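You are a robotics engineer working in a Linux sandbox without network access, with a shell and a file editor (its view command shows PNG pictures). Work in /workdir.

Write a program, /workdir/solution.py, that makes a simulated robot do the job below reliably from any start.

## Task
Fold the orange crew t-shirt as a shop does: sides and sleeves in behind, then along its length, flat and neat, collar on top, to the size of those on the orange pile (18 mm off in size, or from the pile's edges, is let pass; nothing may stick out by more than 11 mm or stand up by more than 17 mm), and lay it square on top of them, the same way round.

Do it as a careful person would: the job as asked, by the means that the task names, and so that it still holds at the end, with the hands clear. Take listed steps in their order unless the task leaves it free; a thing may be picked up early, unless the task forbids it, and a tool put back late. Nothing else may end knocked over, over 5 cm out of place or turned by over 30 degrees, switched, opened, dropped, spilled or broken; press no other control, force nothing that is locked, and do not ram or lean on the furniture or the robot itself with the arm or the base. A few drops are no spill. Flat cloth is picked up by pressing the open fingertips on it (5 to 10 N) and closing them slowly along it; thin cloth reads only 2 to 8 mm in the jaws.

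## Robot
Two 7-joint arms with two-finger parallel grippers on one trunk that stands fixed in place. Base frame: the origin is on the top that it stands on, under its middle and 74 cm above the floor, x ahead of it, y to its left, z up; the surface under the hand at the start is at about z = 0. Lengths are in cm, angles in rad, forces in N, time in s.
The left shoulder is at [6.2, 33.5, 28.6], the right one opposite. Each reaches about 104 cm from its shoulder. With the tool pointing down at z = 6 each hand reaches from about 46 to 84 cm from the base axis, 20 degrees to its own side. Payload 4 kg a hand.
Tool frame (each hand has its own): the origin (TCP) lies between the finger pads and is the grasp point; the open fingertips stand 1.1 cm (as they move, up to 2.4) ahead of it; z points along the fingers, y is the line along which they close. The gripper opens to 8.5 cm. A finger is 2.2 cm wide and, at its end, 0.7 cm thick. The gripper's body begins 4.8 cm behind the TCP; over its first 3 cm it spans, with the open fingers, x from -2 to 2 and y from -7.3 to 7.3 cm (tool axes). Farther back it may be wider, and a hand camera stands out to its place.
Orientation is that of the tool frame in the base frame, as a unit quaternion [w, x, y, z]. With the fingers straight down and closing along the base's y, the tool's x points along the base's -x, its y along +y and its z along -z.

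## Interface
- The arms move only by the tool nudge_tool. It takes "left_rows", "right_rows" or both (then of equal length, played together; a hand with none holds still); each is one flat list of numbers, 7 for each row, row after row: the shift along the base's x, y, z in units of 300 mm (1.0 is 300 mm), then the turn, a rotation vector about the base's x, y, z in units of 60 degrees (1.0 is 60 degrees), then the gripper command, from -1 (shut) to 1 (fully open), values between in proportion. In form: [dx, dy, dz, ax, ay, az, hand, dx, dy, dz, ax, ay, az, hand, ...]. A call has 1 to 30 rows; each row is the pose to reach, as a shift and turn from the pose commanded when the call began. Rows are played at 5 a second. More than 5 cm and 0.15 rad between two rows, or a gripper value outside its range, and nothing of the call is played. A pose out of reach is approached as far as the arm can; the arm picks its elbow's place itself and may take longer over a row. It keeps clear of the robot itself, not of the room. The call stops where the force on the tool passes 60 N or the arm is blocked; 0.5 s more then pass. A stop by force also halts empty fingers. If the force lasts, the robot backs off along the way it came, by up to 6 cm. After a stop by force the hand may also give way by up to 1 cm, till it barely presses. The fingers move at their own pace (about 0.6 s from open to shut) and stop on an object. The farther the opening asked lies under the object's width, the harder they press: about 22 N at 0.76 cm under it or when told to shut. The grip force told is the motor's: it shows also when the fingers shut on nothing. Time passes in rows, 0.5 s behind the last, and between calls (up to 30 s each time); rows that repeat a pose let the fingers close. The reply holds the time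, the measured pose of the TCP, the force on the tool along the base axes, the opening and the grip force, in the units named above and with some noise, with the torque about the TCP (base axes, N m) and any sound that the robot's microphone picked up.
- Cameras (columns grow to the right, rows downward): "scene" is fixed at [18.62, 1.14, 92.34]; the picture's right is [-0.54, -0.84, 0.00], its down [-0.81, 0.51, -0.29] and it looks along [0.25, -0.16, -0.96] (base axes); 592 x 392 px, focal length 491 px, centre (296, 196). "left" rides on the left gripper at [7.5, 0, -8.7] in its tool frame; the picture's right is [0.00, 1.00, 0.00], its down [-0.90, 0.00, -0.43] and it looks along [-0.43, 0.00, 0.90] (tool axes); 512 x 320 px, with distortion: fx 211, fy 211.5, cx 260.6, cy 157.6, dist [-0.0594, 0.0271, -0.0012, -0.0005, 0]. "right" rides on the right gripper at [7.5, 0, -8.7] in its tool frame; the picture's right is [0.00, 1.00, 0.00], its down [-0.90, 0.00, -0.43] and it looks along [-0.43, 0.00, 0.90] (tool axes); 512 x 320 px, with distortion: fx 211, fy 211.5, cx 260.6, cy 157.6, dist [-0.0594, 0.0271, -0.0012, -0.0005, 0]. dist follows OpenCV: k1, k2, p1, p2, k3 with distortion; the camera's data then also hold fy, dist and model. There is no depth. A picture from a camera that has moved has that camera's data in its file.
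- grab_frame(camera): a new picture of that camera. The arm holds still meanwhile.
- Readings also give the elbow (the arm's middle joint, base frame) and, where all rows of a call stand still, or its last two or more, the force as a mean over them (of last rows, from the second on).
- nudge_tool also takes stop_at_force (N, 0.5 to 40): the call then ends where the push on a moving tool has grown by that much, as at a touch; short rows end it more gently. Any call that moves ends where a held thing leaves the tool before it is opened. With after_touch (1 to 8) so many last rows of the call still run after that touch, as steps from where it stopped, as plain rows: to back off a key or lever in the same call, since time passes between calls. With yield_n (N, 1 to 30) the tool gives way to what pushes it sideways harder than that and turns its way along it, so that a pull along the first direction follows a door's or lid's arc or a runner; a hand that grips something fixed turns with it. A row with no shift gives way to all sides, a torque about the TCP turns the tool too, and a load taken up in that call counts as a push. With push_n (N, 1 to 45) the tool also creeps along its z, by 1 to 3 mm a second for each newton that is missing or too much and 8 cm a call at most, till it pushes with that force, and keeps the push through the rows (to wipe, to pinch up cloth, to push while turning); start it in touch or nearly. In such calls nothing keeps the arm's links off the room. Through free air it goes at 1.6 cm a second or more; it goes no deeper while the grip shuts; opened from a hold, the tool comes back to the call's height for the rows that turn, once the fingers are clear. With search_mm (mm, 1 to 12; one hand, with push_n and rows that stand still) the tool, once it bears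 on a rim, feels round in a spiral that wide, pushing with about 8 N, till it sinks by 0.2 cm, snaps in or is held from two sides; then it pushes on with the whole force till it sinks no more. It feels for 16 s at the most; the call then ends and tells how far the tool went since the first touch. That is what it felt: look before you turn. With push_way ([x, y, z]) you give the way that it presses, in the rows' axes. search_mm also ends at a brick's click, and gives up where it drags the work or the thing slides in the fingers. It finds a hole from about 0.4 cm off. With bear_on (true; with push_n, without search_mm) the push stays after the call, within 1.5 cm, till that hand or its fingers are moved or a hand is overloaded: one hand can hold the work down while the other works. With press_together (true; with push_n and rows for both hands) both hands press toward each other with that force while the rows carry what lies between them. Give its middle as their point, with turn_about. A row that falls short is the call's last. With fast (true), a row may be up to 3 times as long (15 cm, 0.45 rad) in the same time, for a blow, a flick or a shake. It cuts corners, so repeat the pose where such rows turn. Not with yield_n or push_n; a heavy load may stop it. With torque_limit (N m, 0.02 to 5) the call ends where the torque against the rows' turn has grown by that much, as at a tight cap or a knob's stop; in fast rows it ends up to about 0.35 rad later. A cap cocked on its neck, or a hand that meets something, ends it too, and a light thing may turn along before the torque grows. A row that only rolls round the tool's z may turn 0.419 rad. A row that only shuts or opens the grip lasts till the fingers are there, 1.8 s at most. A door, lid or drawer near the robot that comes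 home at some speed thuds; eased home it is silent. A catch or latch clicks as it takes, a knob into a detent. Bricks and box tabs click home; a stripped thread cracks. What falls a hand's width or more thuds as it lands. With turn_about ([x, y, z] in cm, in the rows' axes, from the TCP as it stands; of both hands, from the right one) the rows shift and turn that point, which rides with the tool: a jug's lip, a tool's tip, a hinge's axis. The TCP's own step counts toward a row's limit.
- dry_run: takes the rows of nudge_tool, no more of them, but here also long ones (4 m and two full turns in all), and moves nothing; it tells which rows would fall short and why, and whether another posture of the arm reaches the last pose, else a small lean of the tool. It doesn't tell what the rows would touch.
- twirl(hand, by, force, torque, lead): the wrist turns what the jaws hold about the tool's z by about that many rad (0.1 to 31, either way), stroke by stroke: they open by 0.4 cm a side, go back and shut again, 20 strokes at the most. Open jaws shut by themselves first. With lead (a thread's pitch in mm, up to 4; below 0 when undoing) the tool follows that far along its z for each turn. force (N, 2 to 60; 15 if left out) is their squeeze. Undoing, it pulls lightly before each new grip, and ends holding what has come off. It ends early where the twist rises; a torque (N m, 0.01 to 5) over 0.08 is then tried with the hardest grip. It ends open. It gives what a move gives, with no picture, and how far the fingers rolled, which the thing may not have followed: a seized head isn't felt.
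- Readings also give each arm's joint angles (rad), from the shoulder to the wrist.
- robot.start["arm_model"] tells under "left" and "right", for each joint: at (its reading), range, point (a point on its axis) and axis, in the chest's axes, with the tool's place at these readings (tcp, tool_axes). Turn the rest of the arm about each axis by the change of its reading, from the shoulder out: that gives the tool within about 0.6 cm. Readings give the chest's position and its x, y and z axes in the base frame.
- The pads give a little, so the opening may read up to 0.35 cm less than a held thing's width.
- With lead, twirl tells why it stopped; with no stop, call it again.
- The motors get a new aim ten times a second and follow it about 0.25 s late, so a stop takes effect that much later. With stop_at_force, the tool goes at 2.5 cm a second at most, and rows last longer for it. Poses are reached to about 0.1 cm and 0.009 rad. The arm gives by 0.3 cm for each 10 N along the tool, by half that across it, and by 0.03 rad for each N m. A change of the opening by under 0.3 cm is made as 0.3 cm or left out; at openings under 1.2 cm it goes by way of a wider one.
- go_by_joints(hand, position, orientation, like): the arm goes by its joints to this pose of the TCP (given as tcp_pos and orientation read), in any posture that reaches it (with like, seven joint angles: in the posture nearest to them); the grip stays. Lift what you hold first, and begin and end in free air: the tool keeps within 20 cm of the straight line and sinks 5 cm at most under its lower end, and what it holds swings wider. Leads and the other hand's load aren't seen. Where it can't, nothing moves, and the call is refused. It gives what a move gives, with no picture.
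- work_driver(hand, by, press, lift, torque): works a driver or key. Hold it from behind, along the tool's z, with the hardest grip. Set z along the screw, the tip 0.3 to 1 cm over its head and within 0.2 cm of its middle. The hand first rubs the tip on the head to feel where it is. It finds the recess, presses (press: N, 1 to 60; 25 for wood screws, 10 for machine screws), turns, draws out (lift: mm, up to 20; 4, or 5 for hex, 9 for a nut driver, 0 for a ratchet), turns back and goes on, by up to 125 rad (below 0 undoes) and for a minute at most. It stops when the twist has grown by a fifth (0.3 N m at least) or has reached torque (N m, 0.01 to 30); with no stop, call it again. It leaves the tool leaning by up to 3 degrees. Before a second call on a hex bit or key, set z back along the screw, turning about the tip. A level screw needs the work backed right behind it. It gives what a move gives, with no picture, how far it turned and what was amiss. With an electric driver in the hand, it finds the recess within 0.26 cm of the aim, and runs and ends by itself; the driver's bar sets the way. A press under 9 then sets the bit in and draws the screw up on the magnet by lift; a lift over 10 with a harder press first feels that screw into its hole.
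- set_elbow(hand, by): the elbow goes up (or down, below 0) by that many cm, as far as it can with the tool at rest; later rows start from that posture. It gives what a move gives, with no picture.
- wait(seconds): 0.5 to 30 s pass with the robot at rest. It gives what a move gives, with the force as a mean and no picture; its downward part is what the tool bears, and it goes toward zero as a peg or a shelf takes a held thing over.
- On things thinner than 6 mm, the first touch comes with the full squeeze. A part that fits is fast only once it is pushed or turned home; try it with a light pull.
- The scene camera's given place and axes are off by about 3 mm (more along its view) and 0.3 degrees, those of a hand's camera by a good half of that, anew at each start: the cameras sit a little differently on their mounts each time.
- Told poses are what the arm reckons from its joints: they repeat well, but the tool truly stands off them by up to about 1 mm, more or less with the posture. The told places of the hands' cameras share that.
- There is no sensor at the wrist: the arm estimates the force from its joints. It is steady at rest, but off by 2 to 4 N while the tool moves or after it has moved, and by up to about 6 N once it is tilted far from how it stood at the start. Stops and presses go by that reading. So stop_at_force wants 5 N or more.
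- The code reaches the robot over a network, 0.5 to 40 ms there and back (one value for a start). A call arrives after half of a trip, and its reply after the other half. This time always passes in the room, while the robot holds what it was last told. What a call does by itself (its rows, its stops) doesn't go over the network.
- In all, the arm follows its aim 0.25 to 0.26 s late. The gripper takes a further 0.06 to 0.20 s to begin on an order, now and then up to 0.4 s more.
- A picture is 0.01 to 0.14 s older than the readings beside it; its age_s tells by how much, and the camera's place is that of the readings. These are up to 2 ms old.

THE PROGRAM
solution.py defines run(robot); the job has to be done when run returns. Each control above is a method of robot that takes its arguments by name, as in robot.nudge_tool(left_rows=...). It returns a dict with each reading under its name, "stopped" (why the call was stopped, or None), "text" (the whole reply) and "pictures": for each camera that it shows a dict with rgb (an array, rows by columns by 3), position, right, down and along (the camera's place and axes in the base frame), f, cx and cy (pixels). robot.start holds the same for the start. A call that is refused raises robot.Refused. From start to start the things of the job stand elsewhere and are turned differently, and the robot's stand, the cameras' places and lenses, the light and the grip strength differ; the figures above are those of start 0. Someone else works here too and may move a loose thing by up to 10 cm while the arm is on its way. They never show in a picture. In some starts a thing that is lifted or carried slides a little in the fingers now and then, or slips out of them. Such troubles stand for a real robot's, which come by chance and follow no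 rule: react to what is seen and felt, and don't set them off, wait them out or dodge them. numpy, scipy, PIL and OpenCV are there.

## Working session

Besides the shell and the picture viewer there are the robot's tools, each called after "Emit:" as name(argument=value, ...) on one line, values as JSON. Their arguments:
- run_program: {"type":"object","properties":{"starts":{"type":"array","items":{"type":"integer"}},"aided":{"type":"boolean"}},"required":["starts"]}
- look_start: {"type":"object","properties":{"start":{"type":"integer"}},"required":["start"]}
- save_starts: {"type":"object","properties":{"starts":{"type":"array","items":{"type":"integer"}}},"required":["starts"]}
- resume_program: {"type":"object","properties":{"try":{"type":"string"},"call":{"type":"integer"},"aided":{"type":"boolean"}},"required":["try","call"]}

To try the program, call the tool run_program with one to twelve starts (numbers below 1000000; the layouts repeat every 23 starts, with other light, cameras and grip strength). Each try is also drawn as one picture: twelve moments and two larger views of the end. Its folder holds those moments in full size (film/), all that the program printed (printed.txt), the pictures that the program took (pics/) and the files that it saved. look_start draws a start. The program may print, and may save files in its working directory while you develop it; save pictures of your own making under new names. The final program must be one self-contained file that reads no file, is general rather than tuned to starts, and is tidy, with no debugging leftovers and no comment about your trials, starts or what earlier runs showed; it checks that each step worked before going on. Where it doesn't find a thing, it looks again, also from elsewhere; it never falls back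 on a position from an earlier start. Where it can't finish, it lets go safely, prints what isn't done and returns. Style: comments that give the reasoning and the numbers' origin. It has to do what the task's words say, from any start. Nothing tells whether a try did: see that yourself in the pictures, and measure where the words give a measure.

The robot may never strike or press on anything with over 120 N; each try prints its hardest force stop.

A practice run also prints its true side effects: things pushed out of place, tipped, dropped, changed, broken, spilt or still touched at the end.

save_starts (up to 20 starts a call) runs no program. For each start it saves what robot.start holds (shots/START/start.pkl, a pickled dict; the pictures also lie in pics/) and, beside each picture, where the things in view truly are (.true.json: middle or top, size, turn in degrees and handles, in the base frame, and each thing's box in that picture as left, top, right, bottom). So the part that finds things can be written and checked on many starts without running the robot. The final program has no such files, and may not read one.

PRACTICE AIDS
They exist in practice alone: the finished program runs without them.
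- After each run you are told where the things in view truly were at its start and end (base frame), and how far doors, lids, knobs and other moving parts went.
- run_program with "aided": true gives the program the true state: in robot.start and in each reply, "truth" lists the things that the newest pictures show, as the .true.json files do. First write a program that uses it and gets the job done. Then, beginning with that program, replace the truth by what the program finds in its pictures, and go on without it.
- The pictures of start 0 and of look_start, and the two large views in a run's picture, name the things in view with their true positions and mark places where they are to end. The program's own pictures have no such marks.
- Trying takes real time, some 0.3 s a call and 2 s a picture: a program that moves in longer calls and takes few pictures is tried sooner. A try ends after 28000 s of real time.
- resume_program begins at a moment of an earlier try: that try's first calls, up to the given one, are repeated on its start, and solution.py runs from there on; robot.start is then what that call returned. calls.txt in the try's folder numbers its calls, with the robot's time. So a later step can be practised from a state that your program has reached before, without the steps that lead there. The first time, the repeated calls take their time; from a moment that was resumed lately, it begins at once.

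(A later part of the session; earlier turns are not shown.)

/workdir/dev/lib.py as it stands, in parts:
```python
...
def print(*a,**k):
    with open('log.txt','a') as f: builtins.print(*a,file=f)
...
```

```bash
cd /workdir && cat src/a_base.py src/b_rig.py
```

```text
import itertools

import cv2
import numpy as np
from scipy import ndimage, optimize
from scipy.spatial.transform import Rotation

HANDS = ("left", "right")
OTHER = {"left": "right", "right": "left"}
UP = np.array([0.0, 0.0, 1.0])
OPEN = 8.5                      # the gripper's full opening


class Trouble(Exception):
    """A step did not work; the shirt is looked at anew."""


# ------------------------------------------------------------------ geometry

def unit(v):
    v = np.asarray(v, float)
    return v / np.maximum(np.linalg.norm(v, axis=-1, keepdims=True), 1e-9)


def norm(v):
    return np.linalg.norm(v, axis=-1)


def at(xy, z=0.0):
    """The point over xy at the height z."""
    return np.array([xy[0], xy[1], z], float)


def heading(degrees):
    return np.array([np.cos(np.radians(degrees)), np.sin(np.radians(degrees))])


def bearing(v):
    return np.degrees(np.arctan2(v[1], v[0]))


def left_of(v):
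    return np.array([-v[1], v[0]], float)


def wrap(degrees):
    return (degrees + 180.0) % 360.0 - 180.0


def spin(axis, degrees):
    return Rotation.from_rotvec(unit(axis) * np.radians(degrees)).as_matrix()


def turns(axis, angles):
    """Rotation matrices about one unit axis, for an array of angles in rad."""
    k = np.cross(np.eye(3), axis)
    a = np.asarray(angles, float)[..., None, None]
    return np.eye(3) + np.sin(a) * k + (1 - np.cos(a)) * (k @ k)


def turn_between(r0, r1):
    return Rotation.from_matrix(r1 @ np.swapaxes(r0, -1, -2)).as_rotvec()


def tool_down(closing, lean=(0.0, 0.0)):
    """The tool pointing down and closing along a level direction, then leaned:
    the fingers point toward `lean`, by as many degrees as that vector is long."""
    y = at(unit(closing))
    r = np.column_stack([np.cross(y, -UP), y, -UP])
    return spin(np.cross(at(lean), UP), norm(lean)) @ r if norm(lean) > 1e-6 else r


def fingertip(opening):
    """How far the fingertips stand ahead of the TCP. They swing on 5.7 cm links;
    the arc is fitted to the given 1.1 cm (open) and 2.4 cm (shut)."""
    return 1.1 + 5.715 * (np.sqrt(1 - (opening / 11.43 - 0.103) ** 2) - 0.767)


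# ---------------------------------------------------------------- kinematics

UPPER_ARM, FOREARM, WRIST_TO_TCP = 42.1, 31.45, 30.95      # from the arm model
CAMERA_PLACE = np.array([7.5, 0.0, -8.7])                   # in the tool frame
CAMERA_PITCH = 25.6             # degrees by which it looks in toward the fingers

# The hand as spheres in the tool frame (x, y, z, radius): fingers, knuckles,
# body, flange, hand camera, and the housing that stands out behind that.
HAND_SPHERES = np.array([
    [0, 1.6, 0.5, 1.6], [0, -1.6, 0.5, 1.6], [0, 3.8, -5.5, 3.0], [0, -3.8, -5.5, 3.0],
    [0, 0, -10.5, 4.3], [0, 0, -17, 4.5], [0, 0, -24, 4.5],
    [7.7, 0, -10, 2.8], [5.5, 2.3, -16.5, 3.0], [5.5, -2.3, -16.5, 3.0]])
ARM_RADII = np.array([5.2] * 4 + [5.2] * 4 + [5.8] + [4.6] * 3 + [5.2])
RADII = np.r_[ARM_RADII, HAND_SPHERES[:, 3]]
N_COLUMN = 4                    # the first spheres are the fixed column


class Arm:
    """One arm's kinematics, for many postures at once (rows of seven angles)."""

    def __init__(self, start, hand):
        model = start["arm_model"][hand]
        chest = np.array(start["chest position"])
        self.reading = np.array(model["at"])
        self.low, self.high = np.array(model["range"]).T
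        self.points = np.array(model["point"]) + chest
        self.axes = unit(model["axis"])
        self.tcp = np.array(model["tcp"]) + chest
        self.tool = Rotation.from_matrix(np.array(model["tool_axes"]).T).as_matrix()
        _, self.upright, points, axes = (v[0] for v in self.forward(np.zeros((1, 7))))
        self.shoulder = at(points[0], points[1, 2])
        # Upright, the joints' axes alternate between +-z and +-y.
        self.signs = np.sign(axes[:, 1] + axes[:, 2])

    def forward(self, q):
        """TCP, tool axes, and each joint's point and axis."""
        r, shift = np.tile(np.eye(3), (len(q), 1, 1)), np.zeros((len(q), 3))
        points, axes = [], []
        for i in range(7):
            points.append(r @ self.points[i] + shift)
            axes.append(r @ self.axes[i])
            r = r @ turns(self.axes[i], q[:, i] - self.reading[i])
            shift = points[i] - r @ self.points[i]
        return r @ self.tcp + shift, r @ self.tool, np.stack(points, 1), np.stack(axes, 1)

    def follow(self, q, p, r, steps=2):
        """Least joint motion to a nearby pose: this is how the arm plays rows."""
        for _ in range(steps):
            tcp, tool, points, axes = self.forward(q)
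            error = np.concatenate([(p - tcp) / 100, 0.3 * turn_between(tool, r)], 1)
            jac = np.concatenate([np.cross(axes, tcp[:, None] - points) / 100, 0.3 * axes], 2)
            damped = np.swapaxes(jac, 1, 2) @ jac + 1e-4 * np.eye(6)
            q = q + (jac @ np.linalg.solve(damped, error[..., None]))[..., 0]
            q = np.clip(q, self.low, self.high)
        return q

    def postures(self, p, r, swivel):
        """Elbow-up postures for poses, the elbow swung by `swivel` rad about the
        line from the shoulder to the wrist."""
        def zyz(m):
            return (np.arctan2(m[:, 1, 2], m[:, 0, 2]), np.arccos(np.clip(m[:, 2, 2], -1, 1)),
                    np.arctan2(m[:, 2, 1], -m[:, 2, 0]))

        y = np.array([0.0, 1.0, 0.0])
        line = p - WRIST_TO_TCP * r[:, :, 2] - self.shoulder
        d = np.clip(norm(line), 15.0, UPPER_ARM + FOREARM - 0.1)
        elbow = np.arccos((d ** 2 - UPPER_ARM ** 2 - FOREARM ** 2) / (2 * UPPER_ARM * FOREARM))
        raised = np.arctan2(FOREARM * np.sin(elbow), UPPER_ARM + FOREARM * np.cos(elbow))
        pitch = np.arccos(unit(line)[:, 2]) - raised
        upper = (Rotation.from_rotvec(unit(line) * swivel[:, None]).as_matrix()
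                 @ turns(UP, np.arctan2(line[:, 1], line[:, 0])) @ turns(y, pitch))
        a, b, c = zyz(upper)
        back = np.abs(c) > np.pi / 2            # the same posture with less twist
        first = np.c_[a + np.pi * back, np.where(back, -b, b), c + np.pi * back]
        wrist = zyz(np.swapaxes(upper @ turns(y, elbow), 1, 2) @ r @ self.upright.T)
        q = np.c_[first, elbow, np.column_stack(wrist)] * self.signs
        return self.follow((q + np.pi) % (2 * np.pi) - np.pi, p, r, 3)

    def spheres(self, q):
        """Centres of the spheres (see RADII) that stand for the arm and hand."""
        tcp, tool, points, _ = self.forward(q)
        shoulder, elbow, wrist = points[:, 1], points[:, 3], points[:, 5]
        arm = [self.shoulder * [1, 1, f] + 0 * tcp for f in (0.1, 0.4, 0.7, 1.0)]
        arm += [shoulder + (elbow - shoulder) * f for f in (0.2, 0.4, 0.6, 0.8, 1.0)]
        arm += [elbow + (wrist - elbow) * f for f in (0.25, 0.5, 0.75, 1.0)]
        hand = tcp[:, None] + HAND_SPHERES[:, :3] @ np.swapaxes(tool, 1, 2)
        return np.concatenate([np.stack(arm, 1), hand], 1)

    def outward(self, xy):
        return unit(np.asarray(xy)[:2] - self.shoulder[:2])

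    def easy_lean(self, p, wish=(0.0, 0.0), way=None):
        """The lean of the tool (a vector as in tool_down) nearest to `wish` with which
        the arm is at ease at p: elbow neither stretched nor shut nor behind the
        shoulder, wrist not bent to its stop. With `way` it leans along that only."""
        change = np.arange(-40.0, 91.0, 2.0) if way is None else np.arange(-32.0, 33.0, 2.0)
        leans = wish + change[:, None] * (self.outward(p) if way is None else way)
        size = np.radians(norm(leans))
        pointing = np.c_[unit(leans) * np.sin(size)[:, None], -np.cos(size)]
        line = p - WRIST_TO_TCP * pointing - self.shoulder
        d = norm(line)
        elbow = np.arccos(np.clip((d ** 2 - UPPER_ARM ** 2 - FOREARM ** 2)
                                  / (2 * UPPER_ARM * FOREARM), -1, 1))
        out = unit(line[:, :2])
        pitch = np.arctan2((line[:, :2] * self.outward(p)).sum(1), line[:, 2]) - np.arctan2(
            FOREARM * np.sin(elbow), UPPER_ARM + FOREARM * np.cos(elbow))
        forearm = np.c_[out * np.sin(pitch + elbow)[:, None], np.cos(pitch + elbow)]
        wrist = np.arccos(np.clip((forearm * pointing).sum(1), -1, 1))
        cost = (np.radians(np.abs(change)) + np.maximum(d - 70, 0) + np.maximum(31 - d, 0)
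                + 20 * np.maximum(wrist - 1.8, 0) + 5 * np.maximum(-pitch, 0))
        return leans[np.argmin(cost)]


# -------------------------------------------------------------------- motion

ROW_SHIFT, ROW_TURN = 4.8, 0.14     # just under a row's limits (5 cm, 0.15 rad)
SWIVELS = np.array([0.0, 0.3, -0.3, 0.6, -0.6, 0.9, -0.9])


def short(value, wanted):
    """By how much a value falls short of the one wanted."""
    return np.maximum(wanted - value, 0.0)


class Rig:
    """The two arms: checks moves on the model, then plays them."""

    def __init__(self, robot):
        self.robot = robot
        self.reply = robot.start
        self.arms = {h: Arm(robot.start, h) for h in HANDS}
        self.walls = []             # (normal, offset): the room is where normal . xy < offset
        self.aim = {h: self.pose(h) for h in HANDS}
        self.grip = {h: OPEN for h in HANDS}

    # Readings

    def pose(self, hand):
        w, x, y, z = self.reply[hand + "_orientation"]
        return np.array(self.reply[hand + "_tcp_pos"]), Rotation.from_quat([x, y, z, w]).as_matrix()

    def joints(self, hand):
        return np.array([self.reply[hand + "_joint angles"]])

    def spheres(self, hand):
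        return self.arms[hand].spheres(self.joints(hand))

    def force(self, hand):
        return np.array(self.reply[hand + "_wrist_force"])

    def opening(self, hand):
        return self.reply[hand + "_opening"]

    # Checking moves. Costs under 1 are comfort; from 1 on a move is not made.

    def strain(self, hand, q, spheres):
        """Cost of postures: joints near their stops, links near the room or the
        camera mast's foot, the hand near its own column."""
        arm = self.arms[hand]
        margin = np.minimum(q - arm.low, arm.high - q)
        cost = (short(margin, 0.2) / 0.15).max(1) ** 2
        moving, radii = spheres[:, N_COLUMN:], RADII[N_COLUMN:]
        for normal, offset in self.walls:
            gap = offset - moving[..., :2] @ normal - radii
            cost += (short(gap.min(1), 8.0) / 5.0) ** 2
        # The mast's foot stands on the base axis: 6 cm in radius, 15 cm high.
        gap = norm(moving - np.clip(moving, [-20, 0, 0], [0, 0, 12])) - radii - 6.0
        cost += (short(gap.min(1), 4.0) / 3.0) ** 2
        hand_part = spheres[:, len(ARM_RADII):]
        gap = (norm(hand_part[:, :, None] - spheres[:, None, :N_COLUMN + 2])
               - HAND_SPHERES[:, 3, None] - RADII[:N_COLUMN + 2])
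        cost += (short(gap.min((1, 2)), 5.0) / 3.0) ** 2
        return cost

    @staticmethod
    def crowding(a, b):
        """Cost of the two arms' nearness; they are to stay 2 cm apart."""
        gap = norm(a[:, :, None] - b[:, None]) - RADII[:, None] - RADII
        return (short(gap.min((1, 2)), 7.0) / 5.0) ** 2

    def rehearse(self, plans, starts=None):
        """Play plans on the model. A plan gives each of its hands a list of poses.
        Returns each plan's cost and the postures to begin in (`starts`, if given)."""
        hands = list(plans[0])
        n, keys = len(plans), len(plans[0][hands[0]])
        swivels = SWIVELS if starts is None else SWIVELS[:1]
        m = len(swivels)
        cost, first, tracks = {}, {}, {}
        for h in hands:
            arm = self.arms[h]
            p = np.repeat([[pose[0] for pose in plan[h]] for plan in plans], m, 0)
            r = np.repeat([[pose[1] for pose in plan[h]] for plan in plans], m, 0)
            if starts is None:
                q = arm.postures(p[:, 0], r[:, 0], np.tile(swivels, n))
            else:
                q = np.repeat(starts[h], n, 0)
            first[h], tracks[h], worst = q.reshape(n, m, 7), [], np.zeros(n * m)
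            for k in range(keys):
                j = max(k - 1, 0)
                shift, turn = p[:, k] - p[:, j], turn_between(r[:, j], r[:, k])
                # Steps of 15 cm or 0.5 rad are short enough for the linear model.
                parts = int(max(norm(shift).max() / 15, norm(turn).max() / 0.5)) + 1
                for f in np.arange(1, parts + 1) / parts:
                    goal = p[:, j] + shift * f
                    q = arm.follow(q, goal, Rotation.from_rotvec(turn * f).as_matrix() @ r[:, j], 3)
                    spheres = arm.spheres(q)
                    missed = short(0.3, norm(arm.forward(q)[0] - goal)) * 3
                    worst = np.maximum(worst, self.strain(h, q, spheres) + missed)
                tracks[h].append(spheres)
            cost[h] = worst.reshape(n, m) + 0.1 * swivels ** 2
        # Of each hand the three best elbow places are tried against the other's.
        best = {h: np.argsort(cost[h], 1)[:, :3] for h in hands}
        rows = np.arange(n)
        total, begin = np.full(n, np.inf), {h: np.zeros((n, 7)) for h in hands}
        for picks in itertools.product(range(min(m, 3)), repeat=len(hands)):
            pick = {h: best[h][:, i] for h, i in zip(hands, picks)}
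            c = sum(cost[h][rows, pick[h]] for h in hands)
            if len(hands) == 2:
                c = c + np.max([self.crowding(*(tracks[h][k][rows * m + pick[h]] for h in hands))
                                for k in range(keys)], 0)
            better = c < total
            total[better] = c[better]
            for h in hands:
                begin[h][better] = first[h][rows, pick[h]][better]
        return total, begin

    def choose(self, plans, prices=None):
        """The best of some plans (which may use different hands), with their own
        prices added: its index, the postures to begin in, and its cost."""
        prices = np.zeros(len(plans)) if prices is None else np.asarray(prices, float)
        found = (np.inf, None, None)
        order = np.argsort(prices, kind="stable")
        for batch in np.array_split(order, len(order) // 48 + 1):
            if len(batch) == 0 or prices[batch[0]] >= found[0]:
                break
            for hands in {tuple(plans[i]) for i in batch}:
                index = np.array([i for i in batch if tuple(plans[i]) == hands])
                cost, begin = self.rehearse([plans[i] for i in index])
                total = np.where(cost < 1.0, cost + prices[index], np.inf)
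                k = int(np.argmin(total))
                if total[k] < found[0]:
                    found = (total[k], index[k], {h: begin[h][k] for h in hands})
        if found[1] is None:
            raise Trouble("no posture reaches")
        return found[1], found[2], found[0]

    # Playing moves

    def play(self, *legs, **options):
        """Straight legs, one after the other. A leg maps a hand to (place, axes,
        opening), where None or nothing keeps a value; "step" shortens its rows and
        "rows" is their least number. Returns why the arms stopped early, or None."""
        hands = [h for h in HANDS if any(h in leg for leg in legs)]
        now = {h: (*self.aim[h], self.grip[h]) for h in hands}
        path = []
        for leg in legs:
            new = {h: tuple(old if value is None else value for value, old
                            in zip((*leg.get(h, ()), None, None, None), now[h])) for h in hands}
            turn = {h: turn_between(now[h][1], new[h][1]) for h in hands}
            size = 3 if options.get("fast") else 1
            n = max(max(norm(new[h][0] - now[h][0]) / leg.get("step", ROW_SHIFT * size),
                        norm(turn[h]) / (ROW_TURN * size)) for h in hands)
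            n = max(int(np.ceil(n)), leg.get("rows", 1))
            for f in np.arange(1, n + 1) / n:
                path.append({h: (now[h][0] + (new[h][0] - now[h][0]) * f,
                                 Rotation.from_rotvec(turn[h] * f).as_matrix() @ now[h][1],
                                 now[h][2] + (new[h][2] - now[h][2]) * f) for h in hands})
            now = new
        for i in range(0, len(path), 30):
            part = path[i:i + 30]
            rows = {h + "_rows": [float(v) for p, r, w in (row[h] for row in part) for v in (
                *((p - self.aim[h][0]) / 30), *(turn_between(self.aim[h][1], r) / (np.pi / 3)),
                np.clip(2 * w / OPEN - 1, -1, 1))] for h in hands}
            self.reply = self.robot.nudge_tool(**rows, **options)
            stopped = self.reply["stopped"]
            for h in hands:
                p, r, self.grip[h] = part[-1][h]
                self.aim[h] = (p, r)
                if norm(self.pose(h)[0] - p) > 2.0 or norm(turn_between(self.pose(h)[1], r)) > 0.12:
                    stopped = stopped or "the pose was not reached"
            if stopped:
                self.aim = {h: self.pose(h) for h in HANDS}
                return stopped
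        return None

    def move(self, *legs, **options):
        stopped = self.play(*legs, **options)
        if stopped:
            raise Trouble(stopped)

    def swing(self, hand, q):
        """Take an empty hand to a posture by its joints."""
        p, r = (v[0] for v in self.arms[hand].forward(q[None])[:2])
        x, y, z, w = Rotation.from_matrix(r).as_quat()
        try:
            self.reply = self.robot.go_by_joints(
                hand=hand, position=p.tolist(), orientation=[w, x, y, z], like=q.tolist())
        except self.robot.Refused as why:
            raise Trouble(str(why))
        self.aim[hand] = (p, r)
        if self.reply["stopped"] or norm(self.pose(hand)[0] - p) > 1.5:
            self.aim[hand] = self.pose(hand)
            raise Trouble(self.reply["stopped"] or "the posture was not reached")

    def way_cost(self, hand, q0, q1, other):
        """Cost of the joints' straight way past the other arm's spheres."""
        q = q0 + (q1 - q0) * np.linspace(0, 1, 13)[1:, None]
        spheres = self.arms[hand].spheres(q)
        low = short((spheres[:, N_COLUMN:, 2] - RADII[N_COLUMN:]).min(1), 6.0) / 2
        return (self.strain(hand, q, spheres) + self.crowding(spheres, other) + low).max()

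    def rests(self, hand):
        """Postures in which a hand is out of the way, on its own side."""
        arm = self.arms[hand]
        side = np.sign(arm.shoulder[1])
        poses = []
        for azimuth, height in itertools.product((0, 20, -15, 45, 70), (35, 50)):
            out = heading(side * azimuth)
            p = at(arm.shoulder[:2] + 42 * out, height)
            poses.append((p, tool_down(-left_of(out), arm.easy_lean(p))))
        p, r = (np.array(v) for v in zip(*poses))
        return arm.postures(p, r, np.zeros(len(p)))

    def take_up(self, postures):
        """Bring the empty hands into postures, one after the other and if need be
        by way of a rest, so that neither meets the other."""
        now = {h: self.joints(h)[0] for h in HANDS}
        routes = [[(h, postures[h]) for h in order] for order in itertools.permutations(postures)]
        routes += [[(h, q)] + route for route in list(routes) for h in HANDS for q in self.rests(h)]

        def cost(route):
            q, total = dict(now), 0.05 * len(route)
            for h, goal in route:
                total += self.way_cost(h, q[h], goal, self.arms[OTHER[h]].spheres(q[OTHER[h]][None]))
                q[h] = goal
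            return total

        direct = min(routes[:len(postures)], key=cost)
        for h, goal in direct if cost(direct) < 0.6 else min(routes, key=cost):
            if np.abs(goal - self.joints(h)[0]).max() > 0.01:
                self.swing(h, goal)

    def make_room(self, hand, q, poses):
        """A posture for the other hand that is clear of this one's coming poses."""
        arm, track = self.arms[hand], [q[None]]
        for (p0, r0), (p1, r1) in zip(poses, poses[1:]):
            for f in (0.25, 0.5, 0.75, 1.0):
                r = Rotation.from_rotvec(turn_between(r0, r1) * f).as_matrix() @ r0
                track.append(arm.follow(track[-1], (p0 + (p1 - p0) * f)[None], r[None], 3))
        swept = arm.spheres(np.concatenate(track))
        other = OTHER[hand]
        options = np.concatenate([self.joints(other), self.rests(other)])
        spheres = self.arms[other].spheres(options)
        cost = [self.crowding(swept, s[None]).max() for s in spheres]
        cost = cost + self.strain(other, options, spheres) + 0.002 * np.arange(len(options))
        return options[np.argmin(cost)]

    def begin(self, plan, postures):
        """Take up a plan's first poses; a hand without a part makes room."""
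        postures = dict(postures)
        if len(plan) == 1:
            (hand, poses), = plan.items()
            postures[OTHER[hand]] = self.make_room(hand, postures[hand], poses)
        self.take_up(postures)

    def picture(self, camera):
        pic = dict(self.robot.grab_frame(camera=camera)["pictures"][camera])
        return Picture(pic, camera, {h: self.spheres(h)[0] for h in HANDS})
```

```bash
cd /workdir && cat src/c_see.py dev/dbg.py dev/exp0.py dev/exp3.py dev/mk.sh
```

```text
# -------------------------------------------------------------------- seeing

CELL = 0.25                         # cm for each cell of a top view

# Where a hand's own open fingers show in its camera (pixels), with a margin.
OWN_FINGERS = np.array([(0, 262), (45, 243), (118, 228), (160, 182), (196, 182), (198, 228),
                        (180, 290), (342, 290), (324, 228), (326, 182), (362, 182), (404, 228),
                        (477, 243), (512, 256), (512, 320), (0, 320)])


class Picture:
    """A camera's picture, with the parts that show the robot masked out."""

    def __init__(self, data, camera, spheres):
        self.data, self.camera, self.rgb = data, camera, data["rgb"]
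        self.eye = np.array(data["position"], float)
        # The log of red over green does not change with shade. The cloth's is
        # about 0.45 over the table's, the floor's about 0.17.
        smooth = cv2.GaussianBlur(self.rgb.astype(np.float32), (0, 0), 0.7) + 4
        self.redness = np.log(smooth[..., 0] / smooth[..., 1])
        self.light = np.log(smooth.sum(2))
        hidden = np.zeros(self.redness.shape, np.uint8)
        if camera in HANDS:
            cv2.fillPoly(hidden, [OWN_FINGERS], 1)
        ball = unit([v for v in itertools.product((-1, 0, 1), repeat=3) if any(v)])
        for hand, centres in spheres.items():
            count = len(ARM_RADII) if hand == camera else len(RADII)
            for i in range(count):
                pair = [i, max(i - 1, 0)] if i < len(ARM_RADII) else [i]
                u, v = self.project(np.concatenate([centres[k] + ball * (RADII[k] + 1.2) for k in pair]))
                points = np.c_[u, v][u > -9000]
                if len(points) > 2:
                    cv2.fillConvexPoly(hidden, cv2.convexHull(points.astype(np.int32)), 1)
        self.clear = 1 - hidden

    def project(self, points):
        """Pixel columns and rows of points; far outside for those not in front."""
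        c = self.data
        d = np.asarray(points, float) - self.eye
        depth = d @ np.array(c["along"])
        x, y = (d @ np.array(c[axis]) / np.maximum(depth, 1e-3) for axis in ("right", "down"))
        r2 = x * x + y * y
        bad = (depth < 1.0) | (r2 > 4.0)
        k1, k2, p1, p2, k3 = c.get("dist", [0.0] * 5)
        r2 = np.minimum(r2, 4.0)
        k = 1 + r2 * (k1 + r2 * (k2 + r2 * k3))
        u = c["f"] * (x * k + 2 * p1 * x * y + p2 * (r2 + 2 * x * x)) + c["cx"]
        v = c.get("fy", c["f"]) * (y * k + p1 * (r2 + 2 * y * y) + 2 * p2 * x * y) + c["cy"]
        return np.where(bad, -1e4, u).astype(np.float32), np.where(bad, -1e4, v).astype(np.float32)

    def sample(self, points, *layers):
        """Whether a 2-D array of points is seen, and the layers' values there."""
        u, v = self.project(points)
        rows, columns = self.clear.shape
        seen = (u > 1) & (u < columns - 2) & (v > 1) & (v < rows - 2)
        seen &= cv2.remap(self.clear, u, v, cv2.INTER_NEAREST) > 0
        return (seen, *(cv2.remap(layer, u, v, cv2.INTER_LINEAR) for layer in layers))


class Grid:
    """Cells on a level plane: rows go along x, columns along y."""

    def __init__(self, low, high, cell=CELL):
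        self.low, self.cell = np.array(low, float), cell
        self.xy = np.stack(np.meshgrid(*(np.arange(a, b, cell) for a, b in zip(low, high)),
                                       indexing="ij"), -1)
        self.shape = self.xy.shape[:2]

    def points(self, z):
        return np.concatenate([self.xy, np.full((*self.shape, 1), z)], -1)

    def read(self, layer, xy, order=1):
        index = (np.asarray(xy) - self.low) / self.cell
        return ndimage.map_coordinates(layer, np.moveaxis(index.reshape(-1, 2), -1, 0), np.float32,
                                       order=order, mode="nearest").reshape(index.shape[:-1])

    def depth(self, mask):
        """Signed distance to a mask's rim in cm, positive inside."""
        inside, outside = (cv2.distanceTransform(m.astype(np.uint8), cv2.DIST_L2, 5) for m in (mask, ~mask))
        return np.clip(np.where(mask, inside - 0.5, 0.5 - outside) * self.cell, -200, 200)

    def outline(self, mask):
        contours = cv2.findContours(mask.astype(np.uint8), cv2.RETR_EXTERNAL, cv2.CHAIN_APPROX_NONE)[0]
        return max(contours, key=cv2.contourArea)[:, 0, ::-1] * self.cell + self.low


def view_poses(arm, target, height, long_way=None):
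    """Tool poses, with prices, from which the hand's camera has the target in the
    middle of the picture's clear upper part (15 degrees over its axis), from as
    nearly straight above as may be and with `long_way` across the picture."""
    out = arm.outward(target)
    ups = [heading(bearing(out) + a) for a in (0, 30, -30, 60, -60)]
    if long_way is not None:
        ups = [heading(bearing(long_way) + a) for a in (90, -90, 70, -70, 110, -110)]
    poses, prices = [], []
    for up, back, aside in itertools.product(ups, (0, 8, -8, 16, -16, 26, 38), (0, 10, -10, 20, -20)):
        eye = at(target[:2] - out * back + left_of(out) * aside, height)
        sight = unit(at(target) - eye)
        right = unit(np.cross(sight, at(up)))
        z = spin(right, CAMERA_PITCH - 15) @ sight
        r = np.column_stack([np.cross(right, z), right, z])
        poses.append((eye - r @ CAMERA_PLACE, r))
        skew = 0 if long_way is None else abs(up @ unit(long_way))
        prices.append((back ** 2 + aside ** 2) / 800 + 0.5 * skew)
    return poses, prices
# development helpers, appended to the program's parts
import os, time, pickle, traceback
def log(*a):
    with open('log.txt','a') as f: print(*a,file=f)
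def start_no():
    import re
    return int(re.findall(r'start(\d+)',os.getcwd())[-1])
class Spy:
    def __init__(s,robot):
        s.robot=robot; s.start=robot.start; s.Refused=robot.Refused; s.n=0; s.pics=[]; s.tag=''; s.truth={}; s.last=robot.start; s.t0=time.time()
        s.note(robot.start)
        if 'arm_model' not in s.start:
            log('resumed; keys',list(s.start))
            s.start={**pickle.load(open(f'/workdir/shots/{start_no()%23}/start.pkl','rb')),**s.start}
    def note(s,r):
        for t in r.get('truth',[]) or []:
            if 'crew' in t['name']: s.truth['shirt']=t
            elif 'folded' in t['name'] and t['centre'][2]>2: s.truth['pile']=t
    def __getattr__(s,name):
        f=getattr(s.robot,name)
        def call(**k):
            t=time.time(); s.n+=1
            try: r=f(**k)
            except Exception as e:
                log(f'#{s.n} {name} REFUSED {e}'); raise
            s.note(r)
            if name=='grab_frame':
                s.pics.append((f'#{s.n} {s.tag}',k['camera'],dict(r['pictures'][k['camera']],joints={h:s.last[h+'_joint angles'] for h in HANDS},truth=dict(s.truth))))
                t=s.truth.get('shirt',{})
                log(f'#{s.n} pic[{len(s.pics)-1}] {k["camera"]} {s.tag}',*[t.get(x) for x in('own_corners','neck','lies_open','top_z')])
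            elif 'time' in r:
                s.last=r
                hs=[h for h in HANDS if h+'_rows' in k or k.get('hand')==h] or HANDS
                log(f'#{s.n} {name[:5]} {s.tag} t={r["time"]} real={time.time()-t:.0f}',*[f"{h[0]}:{np.round(r[h+'_tcp_pos'],1).tolist()} F{r[h+'_wrist_force']} o{r[h+'_opening']}" for h in hs],(r['stopped'] or '')[:110])
            return r
        return call
    def save(s):
        pickle.dump(s.pics,open('pics.pkl','wb')); log('END real',round(time.time()-s.t0),'sim',s.last['time'])
_shown=[0]
def show(grid,rgb,name,marks=(),lines=(),box=None):
    im=np.ascontiguousarray(rgb[::-1,::-1].astype('u1')); k=2 if grid.cell>=.2 and im.shape[0]<400 else 1
    im=cv2.resize(im,None,fx=k,fy=k,interpolation=cv2.INTER_CUBIC)
    def px(p):
        i=(np.asarray(p)[:2]-grid.low)/grid.cell
        return int((grid.shape[1]-.5-i[1])*k),int((grid.shape[0]-.5-i[0])*k)
    for j,l in enumerate(lines): cv2.polylines(im,[np.array([px(p) for p in l])],True,[(0,255,0),(0,255,255),(255,0,255)][j%3],1)
    for j,p in enumerate(marks):
        cv2.circle(im,px(p),3,(0,0,255),-1); cv2.putText(im,str(j),px(p),0,.45,(255,255,255),1)
    _shown[0]+=1
    cv2.imwrite(f'top_{_shown[0]:02d}_{name}.png',im[:,:,::-1])
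def variant():
    import fcntl
    with open('/workdir/dev/queue.txt','r+') as f:
        fcntl.flock(f,fcntl.LOCK_EX); L=f.read().split(); f.seek(0); f.truncate(); f.write(' '.join(L[1:]))
    log('variant',L[:1]); return L[0] if L else 'a'
def look(g,target,height=58,long_way=None,name='',marks=()):
    pics=[]
    opts={}
    for h,sg in zip(HANDS,(1,-1)):
        poses,prices=view_poses(g.arms[h],np.array(target,float)+[0,sg*8],height,long_way)
        c,q=g.rehearse([{h:[p]} for p in poses]); c=np.where(c<1,c+prices,np.inf)+.1*np.abs(q[h]-g.joints(h)).max(1)
        k=np.argsort(c)[:40]; opts[h]=(c[k],q[h][k],g.arms[h].spheres(q[h][k]))
    (c0,q0,s0),(c1,q1,s1)=opts['left'],opts['right']
    C=np.array([c0[i]+c1+3*g.crowding(s0[i][None],s1) for i in range(len(c0))]); i,j=np.unravel_index(C.argmin(),C.shape)
    g.take_up({'left':q0[i],'right':q1[j]})
    pics=[g.picture(h) for h in HANDS]
    grid=Grid(np.array(target)-42,np.array(target)+42); P=grid.points(.4)
    red=np.full(grid.shape,9.); rgb=np.zeros((*grid.shape,3)); wsum=np.zeros(grid.shape)+1e-9
    for p in pics:
        seen,r,c=p.sample(P,p.redness,p.rgb)
        r=r-np.percentile(r[seen&(grid.xy[...,0]<50)&(grid.xy[...,0]>5)],30)
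        red=np.where(seen,np.minimum(red,r),red); w=seen*(unit(p.eye-P)[...,2]/norm(p.eye-P)*50)**8; rgb+=c*w[...,None]; wsum+=w
    mask=(red>.27)&(red<5)
    t=g.robot.truth.get('pile',dict(centre=[36,68],yaw=107)); d=grid.xy-t['centre'][:2]; u=heading(t['yaw'])
    mask&=~((abs(d@u)<14)&(abs(d@left_of(u))<15.5))
    lab,n=ndimage.label(mask); mask=ndimage.binary_fill_holes(lab==1+np.argmax(np.bincount(lab.ravel())[1:]))
    t=g.robot.truth['shirt']
    show(grid,rgb/wsum[...,None],name,t['own_corners']+[t['neck']],[grid.outline(mask)])
    return grid,mask
def tcp_for(point,r,w):
    # TCP that brings the lowest edge of the fingertips to the point
    return point-r[:,2]*fingertip(w)+UP*1.1*abs(r[2,0])
def pinch_poses(arm,edge,out,flip,w=5.,bite=3.,splay=None):
    c=edge+out*(w/2-bite); lean=arm.easy_lean(at(c,2),np.zeros(2) if splay is None else np.array(splay,float),left_of(out))
    r=tool_down(out*flip,lean); p=tcp_for(at(c),r,w)
    return [(p+[0,0,9],r),(p,r)]
def pinch(g,tg,w=5.,bite=3.,dz=0.,follow=1.,press=.25):
    R={h:g.aim[h][1] for h in tg}
    P={h:tcp_for(at(e+o*(w/2-bite),dz),R[h],w) for h,(e,o) in tg.items()}
    g.move({h:(None,None,w) for h in tg},{h:(P[h]+[0,0,1.2],) for h in tg},{**{h:(P[h],) for h in tg},'rows':2})
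    z={h:g.pose(h)[0][2]-P[h][2]+dz for h in tg}
    g.move({**{h:(tcp_for(at(e+o*(w/2-bite-follow*(w/2-.2))+left_of(o)*(0 if follow else .6),z[h]-press),R[h],0),None,0.) for h,(e,o) in tg.items()},'rows':5})
def job(g,grips,paths,w=5.,bite=3.,hands=None,**kw):
    """grips: [(edge,out)], paths: [[(point,yaw_of_closing)...]] -> best plan over hands and flips"""
    plans=[];keys=[]
    for hs in hands or itertools.permutations(HANDS,len(grips)):
        for fl in itertools.product((1,-1),repeat=len(grips)):
            pl={}
            for h,f,(e,o,*sp),path in zip(hs,fl,grips,paths):
                pp=pinch_poses(g.arms[h],np.array(e,float),unit(o),f,w,bite,*sp)
                for p,yaw,*lean in path:
                    p=np.array(p,float); pp.append((p,tool_down(heading(bearing(unit(o)*f)+yaw),g.arms[h].easy_lean(p,*[np.array(l,float) for l in lean]))))
                pl[h]=pp
            plans.append({h:pl[h] for h in HANDS if h in pl}); keys.append(hs)
    i,q,c=g.choose(plans); log('plan',keys[i],round(c,2)); g.begin(plans[i],q)
    g.robot.tag='pinch'; pinch(g,{h:(np.array(e,float),unit(o)) for h,(e,o,*sp) in zip(keys[i],grips)},w,bite,**kw); g.robot.tag='carry'
    return plans[i],[{h:pp[k] for h,pp in plans[i].items()} for k in range(2,2+len(paths[0]))]
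def lean_of(r):
    return unit(r[:2,2])*np.degrees(np.arccos(np.clip(-r[2,2],-1,1)))
def relean(g,h,p,r):
    l0=lean_of(r); l1=g.arms[h].easy_lean(p,l0); e=np.array([1.,0])
    return p,tool_down(e,l1)@tool_down(e,l0).T@r
def let_go(g,hands,away=(0,0),w=4.):
    g.robot.tag='let go'
    to=lambda h,d,w:(*relean(g,h,g.aim[h][0]+d,g.aim[h][1]),w)
    g.move({**{h:to(h,at(np.array(away)*.2,.3),w) for h in hands},'rows':3},{h:to(h,at(away,1.5),w) for h in hands},{h:to(h,at(away,7),w) for h in hands},{h:to(h,at(away,11),OPEN) for h in hands})
def stretch(g,limit,step=.5,tension=2.5):
    g.robot.tag='stretch'
    d=unit(g.aim['left'][0]-g.aim['right'][0]); T0=None
    while norm(g.aim['left'][0]-g.aim['right'][0])<limit:
        g.move({h:(g.aim[h][0]+d*sg*step,) for h,sg in zip(HANDS,(1,-1))})
        T=(g.force('right')-g.force('left'))@d/2; log('T',round(T,1),round(norm(g.aim['left'][0]-g.aim['right'][0]),1))
        if T>tension: break
    return norm(g.aim['left'][0]-g.aim['right'][0])
def look1(g,h,target,z=0,height=36,name='',k=1,box=22):
    poses,prices=view_poses(g.arms[h],np.array(target,float),height+z)
    plans=[{h:[p]} for p in poses]; i,q,c=g.choose(plans,prices); g.begin(plans[i],q); p=g.picture(h)
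    grid=Grid(np.array(target)-box,np.array(target)+box,.125); seen,c=p.sample(grid.points(z),p.rgb)
    t=g.robot.truth.get('pile'); lines=[]
    if t: u=heading(t['yaw']); lines=[[t['centre'][:2]+a*u*10.75+b*left_of(u)*12.2 for a,b in((1,1),(1,-1),(-1,-1),(-1,1))]]
    t=g.robot.truth['shirt']; log('shirt',t); log('pile',g.robot.truth.get('pile'))
    show(grid,cv2.resize(c,None,fx=1,fy=1)*seen[...,None],name,t['own_corners']+[t['neck']],lines)
def pair_view(g,targets,height,long_way=None):
    opts={}
    for h in HANDS:
        poses,prices=view_poses(g.arms[h],np.array(targets[h],float),height,long_way)
        c,q=g.rehearse([{h:[p]} for p in poses]); c=np.where(c<1,c+prices,np.inf)+.1*np.abs(q[h]-g.joints(h)).max(1)
        k=np.argsort(c)[:40]; opts[h]=(c[k],q[h][k],g.arms[h].spheres(q[h][k]))
    (c0,q0,s0),(c1,q1,s1)=opts['left'],opts['right']
    C=np.array([c0[i]+c1+3*g.crowding(s0[i][None],s1) for i in range(len(c0))]); i,j=np.unravel_index(C.argmin(),C.shape)
    g.take_up({'left':q0[i],'right':q1[j]})
    return [g.picture(h) for h in HANDS]
def body(g):
    g.picture('scene')
    pair_view(g,{'left':(42,40),'right':(38,-15)},62,[0,1]); g.picture('scene')
    pair_view(g,{'left':(25,22),'right':(22,-22)},60,[0,1])
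    t=g.robot.truth['pile']; C=np.array(t['centre'][:2]); log(t)
    for off in((0,0),(-10,-8)):
        poses,prices=view_poses(g.arms['left'],C,40)
        eyes=np.array([p+r@CAMERA_PLACE for p,r in poses]); prices=norm(eyes[:,:2]-C-off)/20
        plans=[{'left':[p]} for p in poses]; i,q,c=g.choose(plans,prices); g.begin(plans[i],q); g.picture('left')
#!/bin/bash
# mk.sh exp1.py [more] : build a development solution.py
cd /workdir
cat src/[a-y]_*.py dev/dbg.py > solution.py
for f in "$@"; do cat dev/$f >> solution.py; done
cat >> solution.py <<'X'

def run(robot):
    spy=Spy(robot)
    try: body(Rig(spy))
    except Exception: log(traceback.format_exc())
    finally: spy.save()
X
python3 -c "import ast;ast.parse(open('solution.py').read())"
```

```bash
cd /workdir && for s in 374 518 470 662; do d=$(ls -d runs/02[34]_start$s); echo "== $d"; grep -E "go_by|Trouble" $d/log.txt | tail -3| cut -c1-200; tail -8 $d/printed.txt | cut -c1-250; ls $d; done
```

```text
== runs/023_start374
#2 go_by  t=7.1 real=5 l:[37.2, 37.0, 52.5] F[16.5, -31.4, 9.7] o8.16 
    raise Trouble(self.reply["stopped"] or "the posture was not reached")
<run_path>.Trouble: the posture was not reached
calls.txt
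film
film.png
log.txt
pics
pics.pkl
printed.txt
solution.py
== runs/024_start518
#2 go_by  t=3.3 real=3 l:[39.4, 38.0, 35.9] F[0.0, 0.1, 2.3] o8.53 stopped (left hand): the arm was blocked (upper arm on something outside); the commanded pose is now the measu
    raise Trouble(self.reply["stopped"] or "the posture was not reached")
<run_path>.Trouble: stopped (left hand): the arm was blocked (upper arm on something outside); the commanded pose is now the measured one
calls.txt
film
film.png
log.txt
pics
pics.pkl
printed.txt
solution.py
== runs/023_start470
#7 go_by  t=17.3 real=3 l:[20.4, 22.1, 49.9] F[0.7, -1.4, -1.5] o8.51 stopped (left hand): the arm was blocked (upper arm on something outside); the commanded pose is now the measu
    raise Trouble(self.reply["stopped"] or "the posture was not reached")
<run_path>.Trouble: stopped (left hand): the arm was blocked (upper arm on something outside); the commanded pose is now the measured one
calls.txt
film
film.png
log.txt
pics
pics.pkl
printed.txt
solution.py
== runs/024_start662
#11 go_by  t=20.4 real=2 l:[20.9, 17.1, 37.4] F[0.9, -1.1, -0.4] o8.51 stopped (left hand): the arm was blocked; the commanded pose is now the measured one
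    raise Trouble(self.reply["stopped"] or "the posture was not reached")
<run_path>.Trouble: stopped (left hand): the arm was blocked; the commanded pose is now the measured one
calls.txt
film
film.png
log.txt
pics
pics.pkl
printed.txt
solution.py
```

View /workdir/runs/023_start374/film.png

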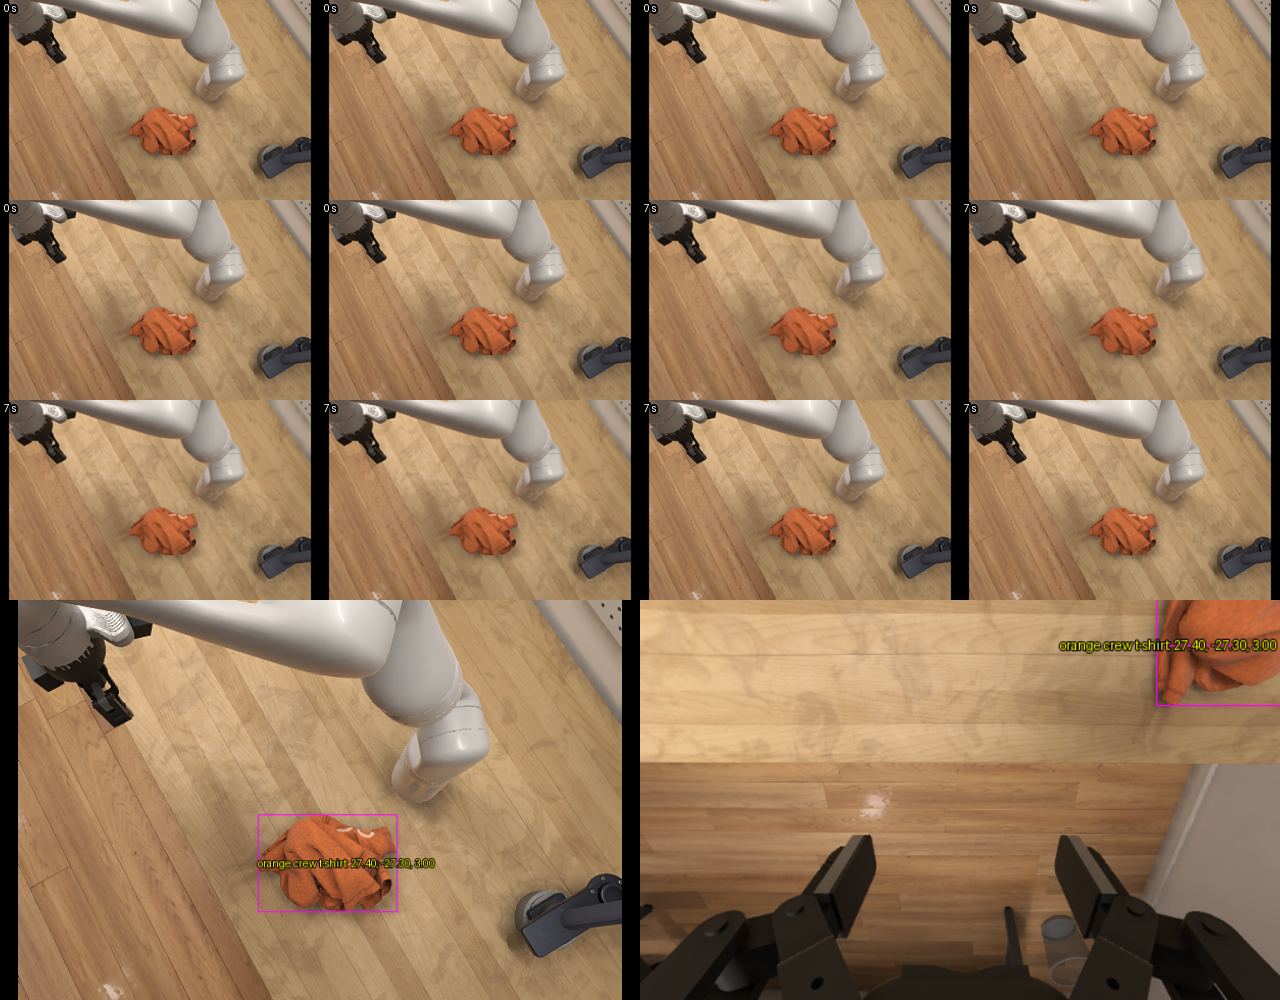

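View /workdir/runs/024_start518/film.png

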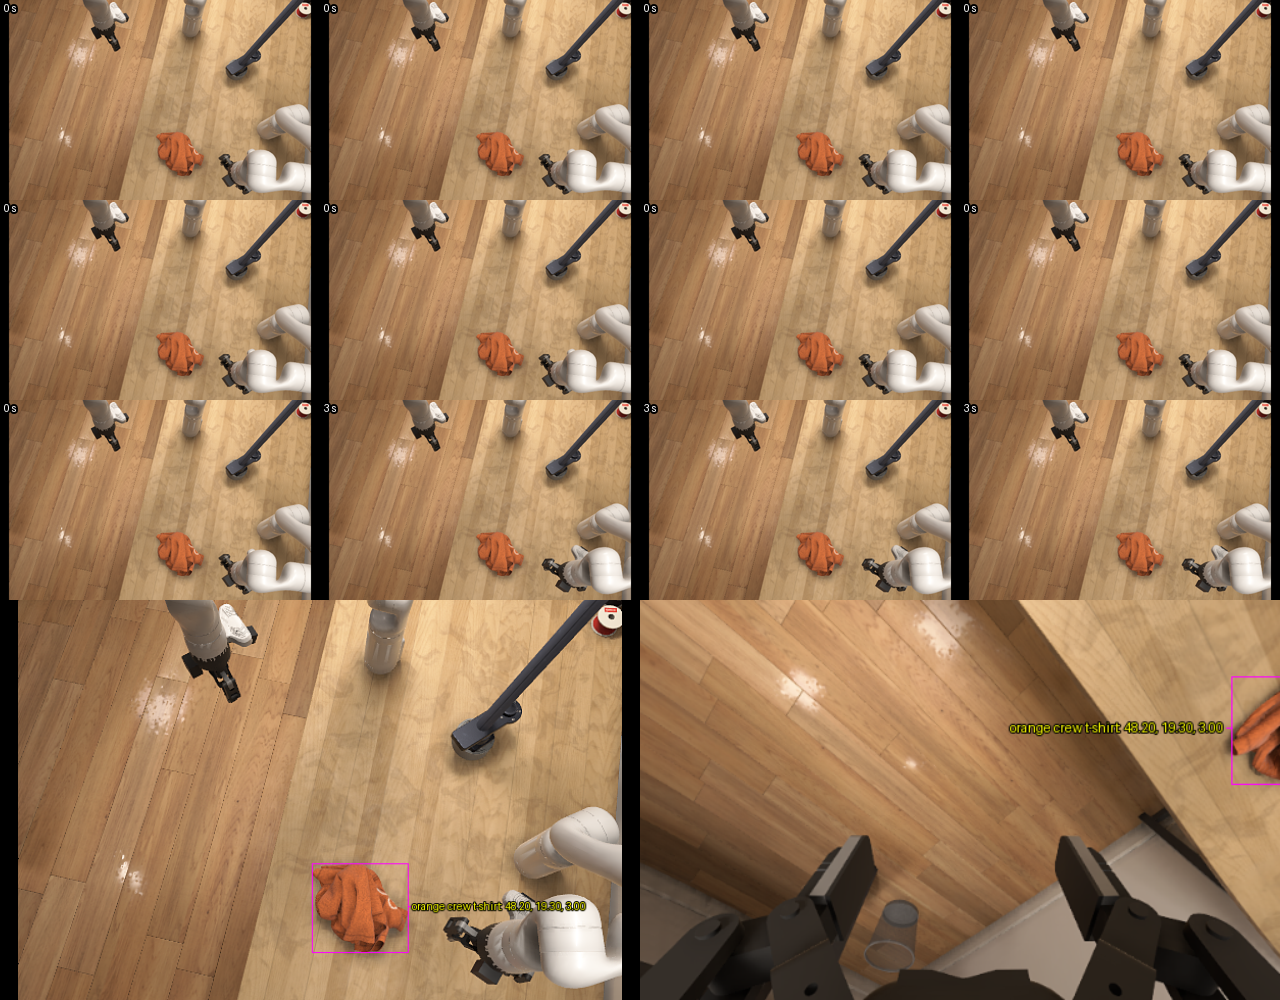

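```bash
cd /workdir && cat runs/023_start374/calls.txt | cut -c1-600; cat dev/reach.py dev/mock.py; python3 - <<'E'
import pickle,numpy as np
for L in range(23):
    s=pickle.load(open(f'shots/{L}/start.pkl','rb'))
    c=s['pictures']['scene']
    print(L,'cam',np.round(c['position']),'L',np.round(s['left_tcp_pos']),'elb',np.round(s['left_elbow']),'R',np.round(s['right_tcp_pos']),'elb',np.round(s['right_elbow']))
E
```

```text
1 0.1 s grab_frame
2 7.1 s go_by_joints
import sys; sys.path.insert(0,'/workdir/dev')
from mock import Mock
import numpy as np
ns={}; exec(open('/workdir/solution.py').read(),ns); globals().update({k:v for k,v in ns.items() if k[0]!='_'})
g=Rig(Mock(ns,14))
if __name__=='__main__':
  h='left'; A=g.arms[h]; print(A.low,A.high)
  ys=np.arange(60,-41,-5)
  for lean in(0,20,40,-20):
    print('lean',lean,'   y=60..-40 ; number of 12 yaws feasible')
    for x in list(range(90,30,-10))+list(range(30,-1,-3)):
        row=''
        for y in ys:
            p=np.array([x,y,2.]); pl=[{h:[(p,tool_down(heading(a),-A.outward(p)*lean))]} for a in range(0,360,30)]
            c,_=g.rehearse(pl); n=(c<1).sum(); row+='%3s'%(n if n else '.')
        print('%3d'%x,row)
# kinematic stand-in for the robot, to catch coding errors before a real try
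import pickle,sys,os,numpy as np
from scipy.spatial.transform import Rotation
class Mock:
    class Refused(Exception): pass
    def __init__(s,ns,start=0,render=None):
        import json
        s.start=pickle.load(open(f'/workdir/shots/{start}/start.pkl','rb')); s.ns=ns; s.render=render
        s.start['truth']=sum([json.load(open(f'/workdir/shots/{start}/pics/000_{c}.true.json'))['things'] for c in('scene','left','right')],[])
        s.A={h:ns['Arm'](s.start,h) for h in('left','right')}; s.q={h:np.array([s.start[h+'_joint angles']]) for h in s.A}; s.w={h:8.5 for h in s.A}; s.t=0
    def reply(s):
        r={'time':round(s.t,1),'stopped':None,'text':''}
        for h in s.A:
            p,R=(v[0] for v in s.A[h].forward(s.q[h])[:2]); x,y,z,w=Rotation.from_matrix(R).as_quat()
            r.update({h+'_tcp_pos':p.tolist(),h+'_orientation':[w,x,y,z],h+'_joint angles':s.q[h][0].tolist(),h+'_opening':max(s.w[h],.4),h+'_wrist_force':[0,0,0],h+'_finger_force':20})
        return r
    def nudge_tool(s,left_rows=None,right_rows=None,**k):
        for h,rows in(('left',left_rows),('right',right_rows)):
            if rows is None: continue
            rows=np.reshape(rows,(-1,7)); assert len(rows)<=30
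            p,R=(v[0] for v in s.A[h].forward(s.q[h])[:2])
            for row in rows:
                s.q[h]=s.A[h].follow(s.q[h],(p+row[:3]*30)[None],(Rotation.from_rotvec(row[3:6]*np.pi/3).as_matrix()@R)[None],4); s.w[h]=(row[6]+1)*4.25
            n=len(rows)
        s.t+=n*.2+.5
        return s.reply()
    def go_by_joints(s,hand,position,orientation,like):
        s.t+=1+2.2*np.abs(s.q[hand]-like).max(); s.q[hand]=np.array([like]); return s.reply()
    def wait(s,seconds): s.t+=seconds; return s.reply()
    def grab_frame(s,camera):
        return {'pictures':{camera:s.render(s,camera) if s.render else s.start['pictures'][camera]}}
if __name__=='__main__':
    os.makedirs('/tmp/mock_start0',exist_ok=True); os.chdir('/tmp/mock_start0'); open('log.txt','w')
    ns={}; exec(compile(open('/workdir/solution.py').read(),'solution.py','exec'),ns); ns['run'](Mock(ns))
    print(''.join(l[:160].rstrip()+'\n' for l in open('log.txt').readlines()[-14:]))
0 cam [19.  1. 92.] L [36. 10. 37.] elb [13. 31. 70.] R [ 48. -26.  35.] elb [ 23. -46.  65.]
1 cam [ 15. -14.  92.] L [46.  3. 37.] elb [24. 25. 66.] R [ 52. -36.  28.] elb [ 25. -22.  65.]
2 cam [13. 27. 84.] L [38. 38. 36.] elb [12. 56. 63.] R [38.  0. 29.] elb [ 17. -22.  68.]
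3 cam [ 1. -2. 90.] L [45.  7. 37.] elb [21. 27. 67.] R [ 48. -26.  27.] elb [ 23. -44.  65.]
4 cam [ 41.   0. 102.] L [44. 12. 31.] elb [22. 32. 68.] R [ 51. -30.  29.] elb [ 24. -46.  64.]
5 cam [54. 15. 87.] L [46. 43. 31.] elb [19. 28. 69.] R [37.  5. 32.] elb [ 18. -19.  67.]
6 cam [12. -6. 96.] L [54. -2. 30.] elb [32. 20. 59.] R [ 42. -58.  27.] elb [ 20. -38.  68.]
7 cam [72. 18. 88.] L [50. 38. 26.] elb [23. 24. 66.] R [45. -7. 28.] elb [ 23. -28.  67.]
8 cam [ 23.  55. 131.] L [39. 52. 32.] elb [14. 34. 70.] R [37.  3. 28.] elb [ 18. -20.  67.]
9 cam [ 39.  11. 100.] L [48. 49. 27.] elb [23. 32. 67.] R [38. -2. 27.] elb [ 17. -23.  68.]
10 cam [ 39.   2. 101.] L [50. 38. 27.] elb [23. 24. 66.] R [ 50. -33.  28.] elb [ 22. -47.  65.]
11 cam [36. 10. 92.] L [42. 46. 26.] elb [16. 32. 69.] R [38.  1. 27.] elb [ 18. -21.  67.]
12 cam [ 30.   7. 102.] L [40. 36. 34.] elb [17. 57. 62.] R [ 50. -33.  24.] elb [ 23. -46.  65.]
13 cam [58. 31. 86.] L [41. 47. 30.] elb [15. 33. 70.] R [37.  5. 27.] elb [ 18. -18.  66.]
14 cam [26. 14. 94.] L [48. 50. 35.] elb [24. 29. 66.] R [37.  5. 31.] elb [ 18. -19.  67.]
15 cam [20. -6. 90.] L [45. 30. 33.] elb [18. 45. 67.] R [ 45. -10.  30.] elb [ 22. -31.  67.]
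16 cam [19. 24. 92.] L [40. 53. 34.] elb [15. 35. 70.] R [37.  5. 29.] elb [ 17. -19.  67.]
17 cam [45. 33. 93.] L [43. 54. 27.] elb [20. 35. 68.] R [37.  5. 34.] elb [ 18. -20.  67.]
18 cam [ 26. -34.  95.] L [45. -7. 37.] elb [24. 15. 62.] R [ 42. -46.  27.] elb [ 17. -32.  69.]
19 cam [21. 12. 92.] L [42. 19. 36.] elb [18. 39. 68.] R [ 43. -15.  28.] elb [ 20. -35.  68.]
20 cam [60. 29. 91.] L [42. 47. 32.] elb [16. 31. 70.] R [37. -5. 34.] elb [ 15. -27.  69.]
21 cam [ 76.  -4. 129.] L [43. 16. 33.] elb [18. 34. 69.] R [ 44. -32.  31.] elb [ 21. -53.  63.]
22 cam [58. 25. 95.] L [48. 49. 36.] elb [22. 31. 67.] R [37. -3. 30.] elb [ 16. -26.  69.]
```

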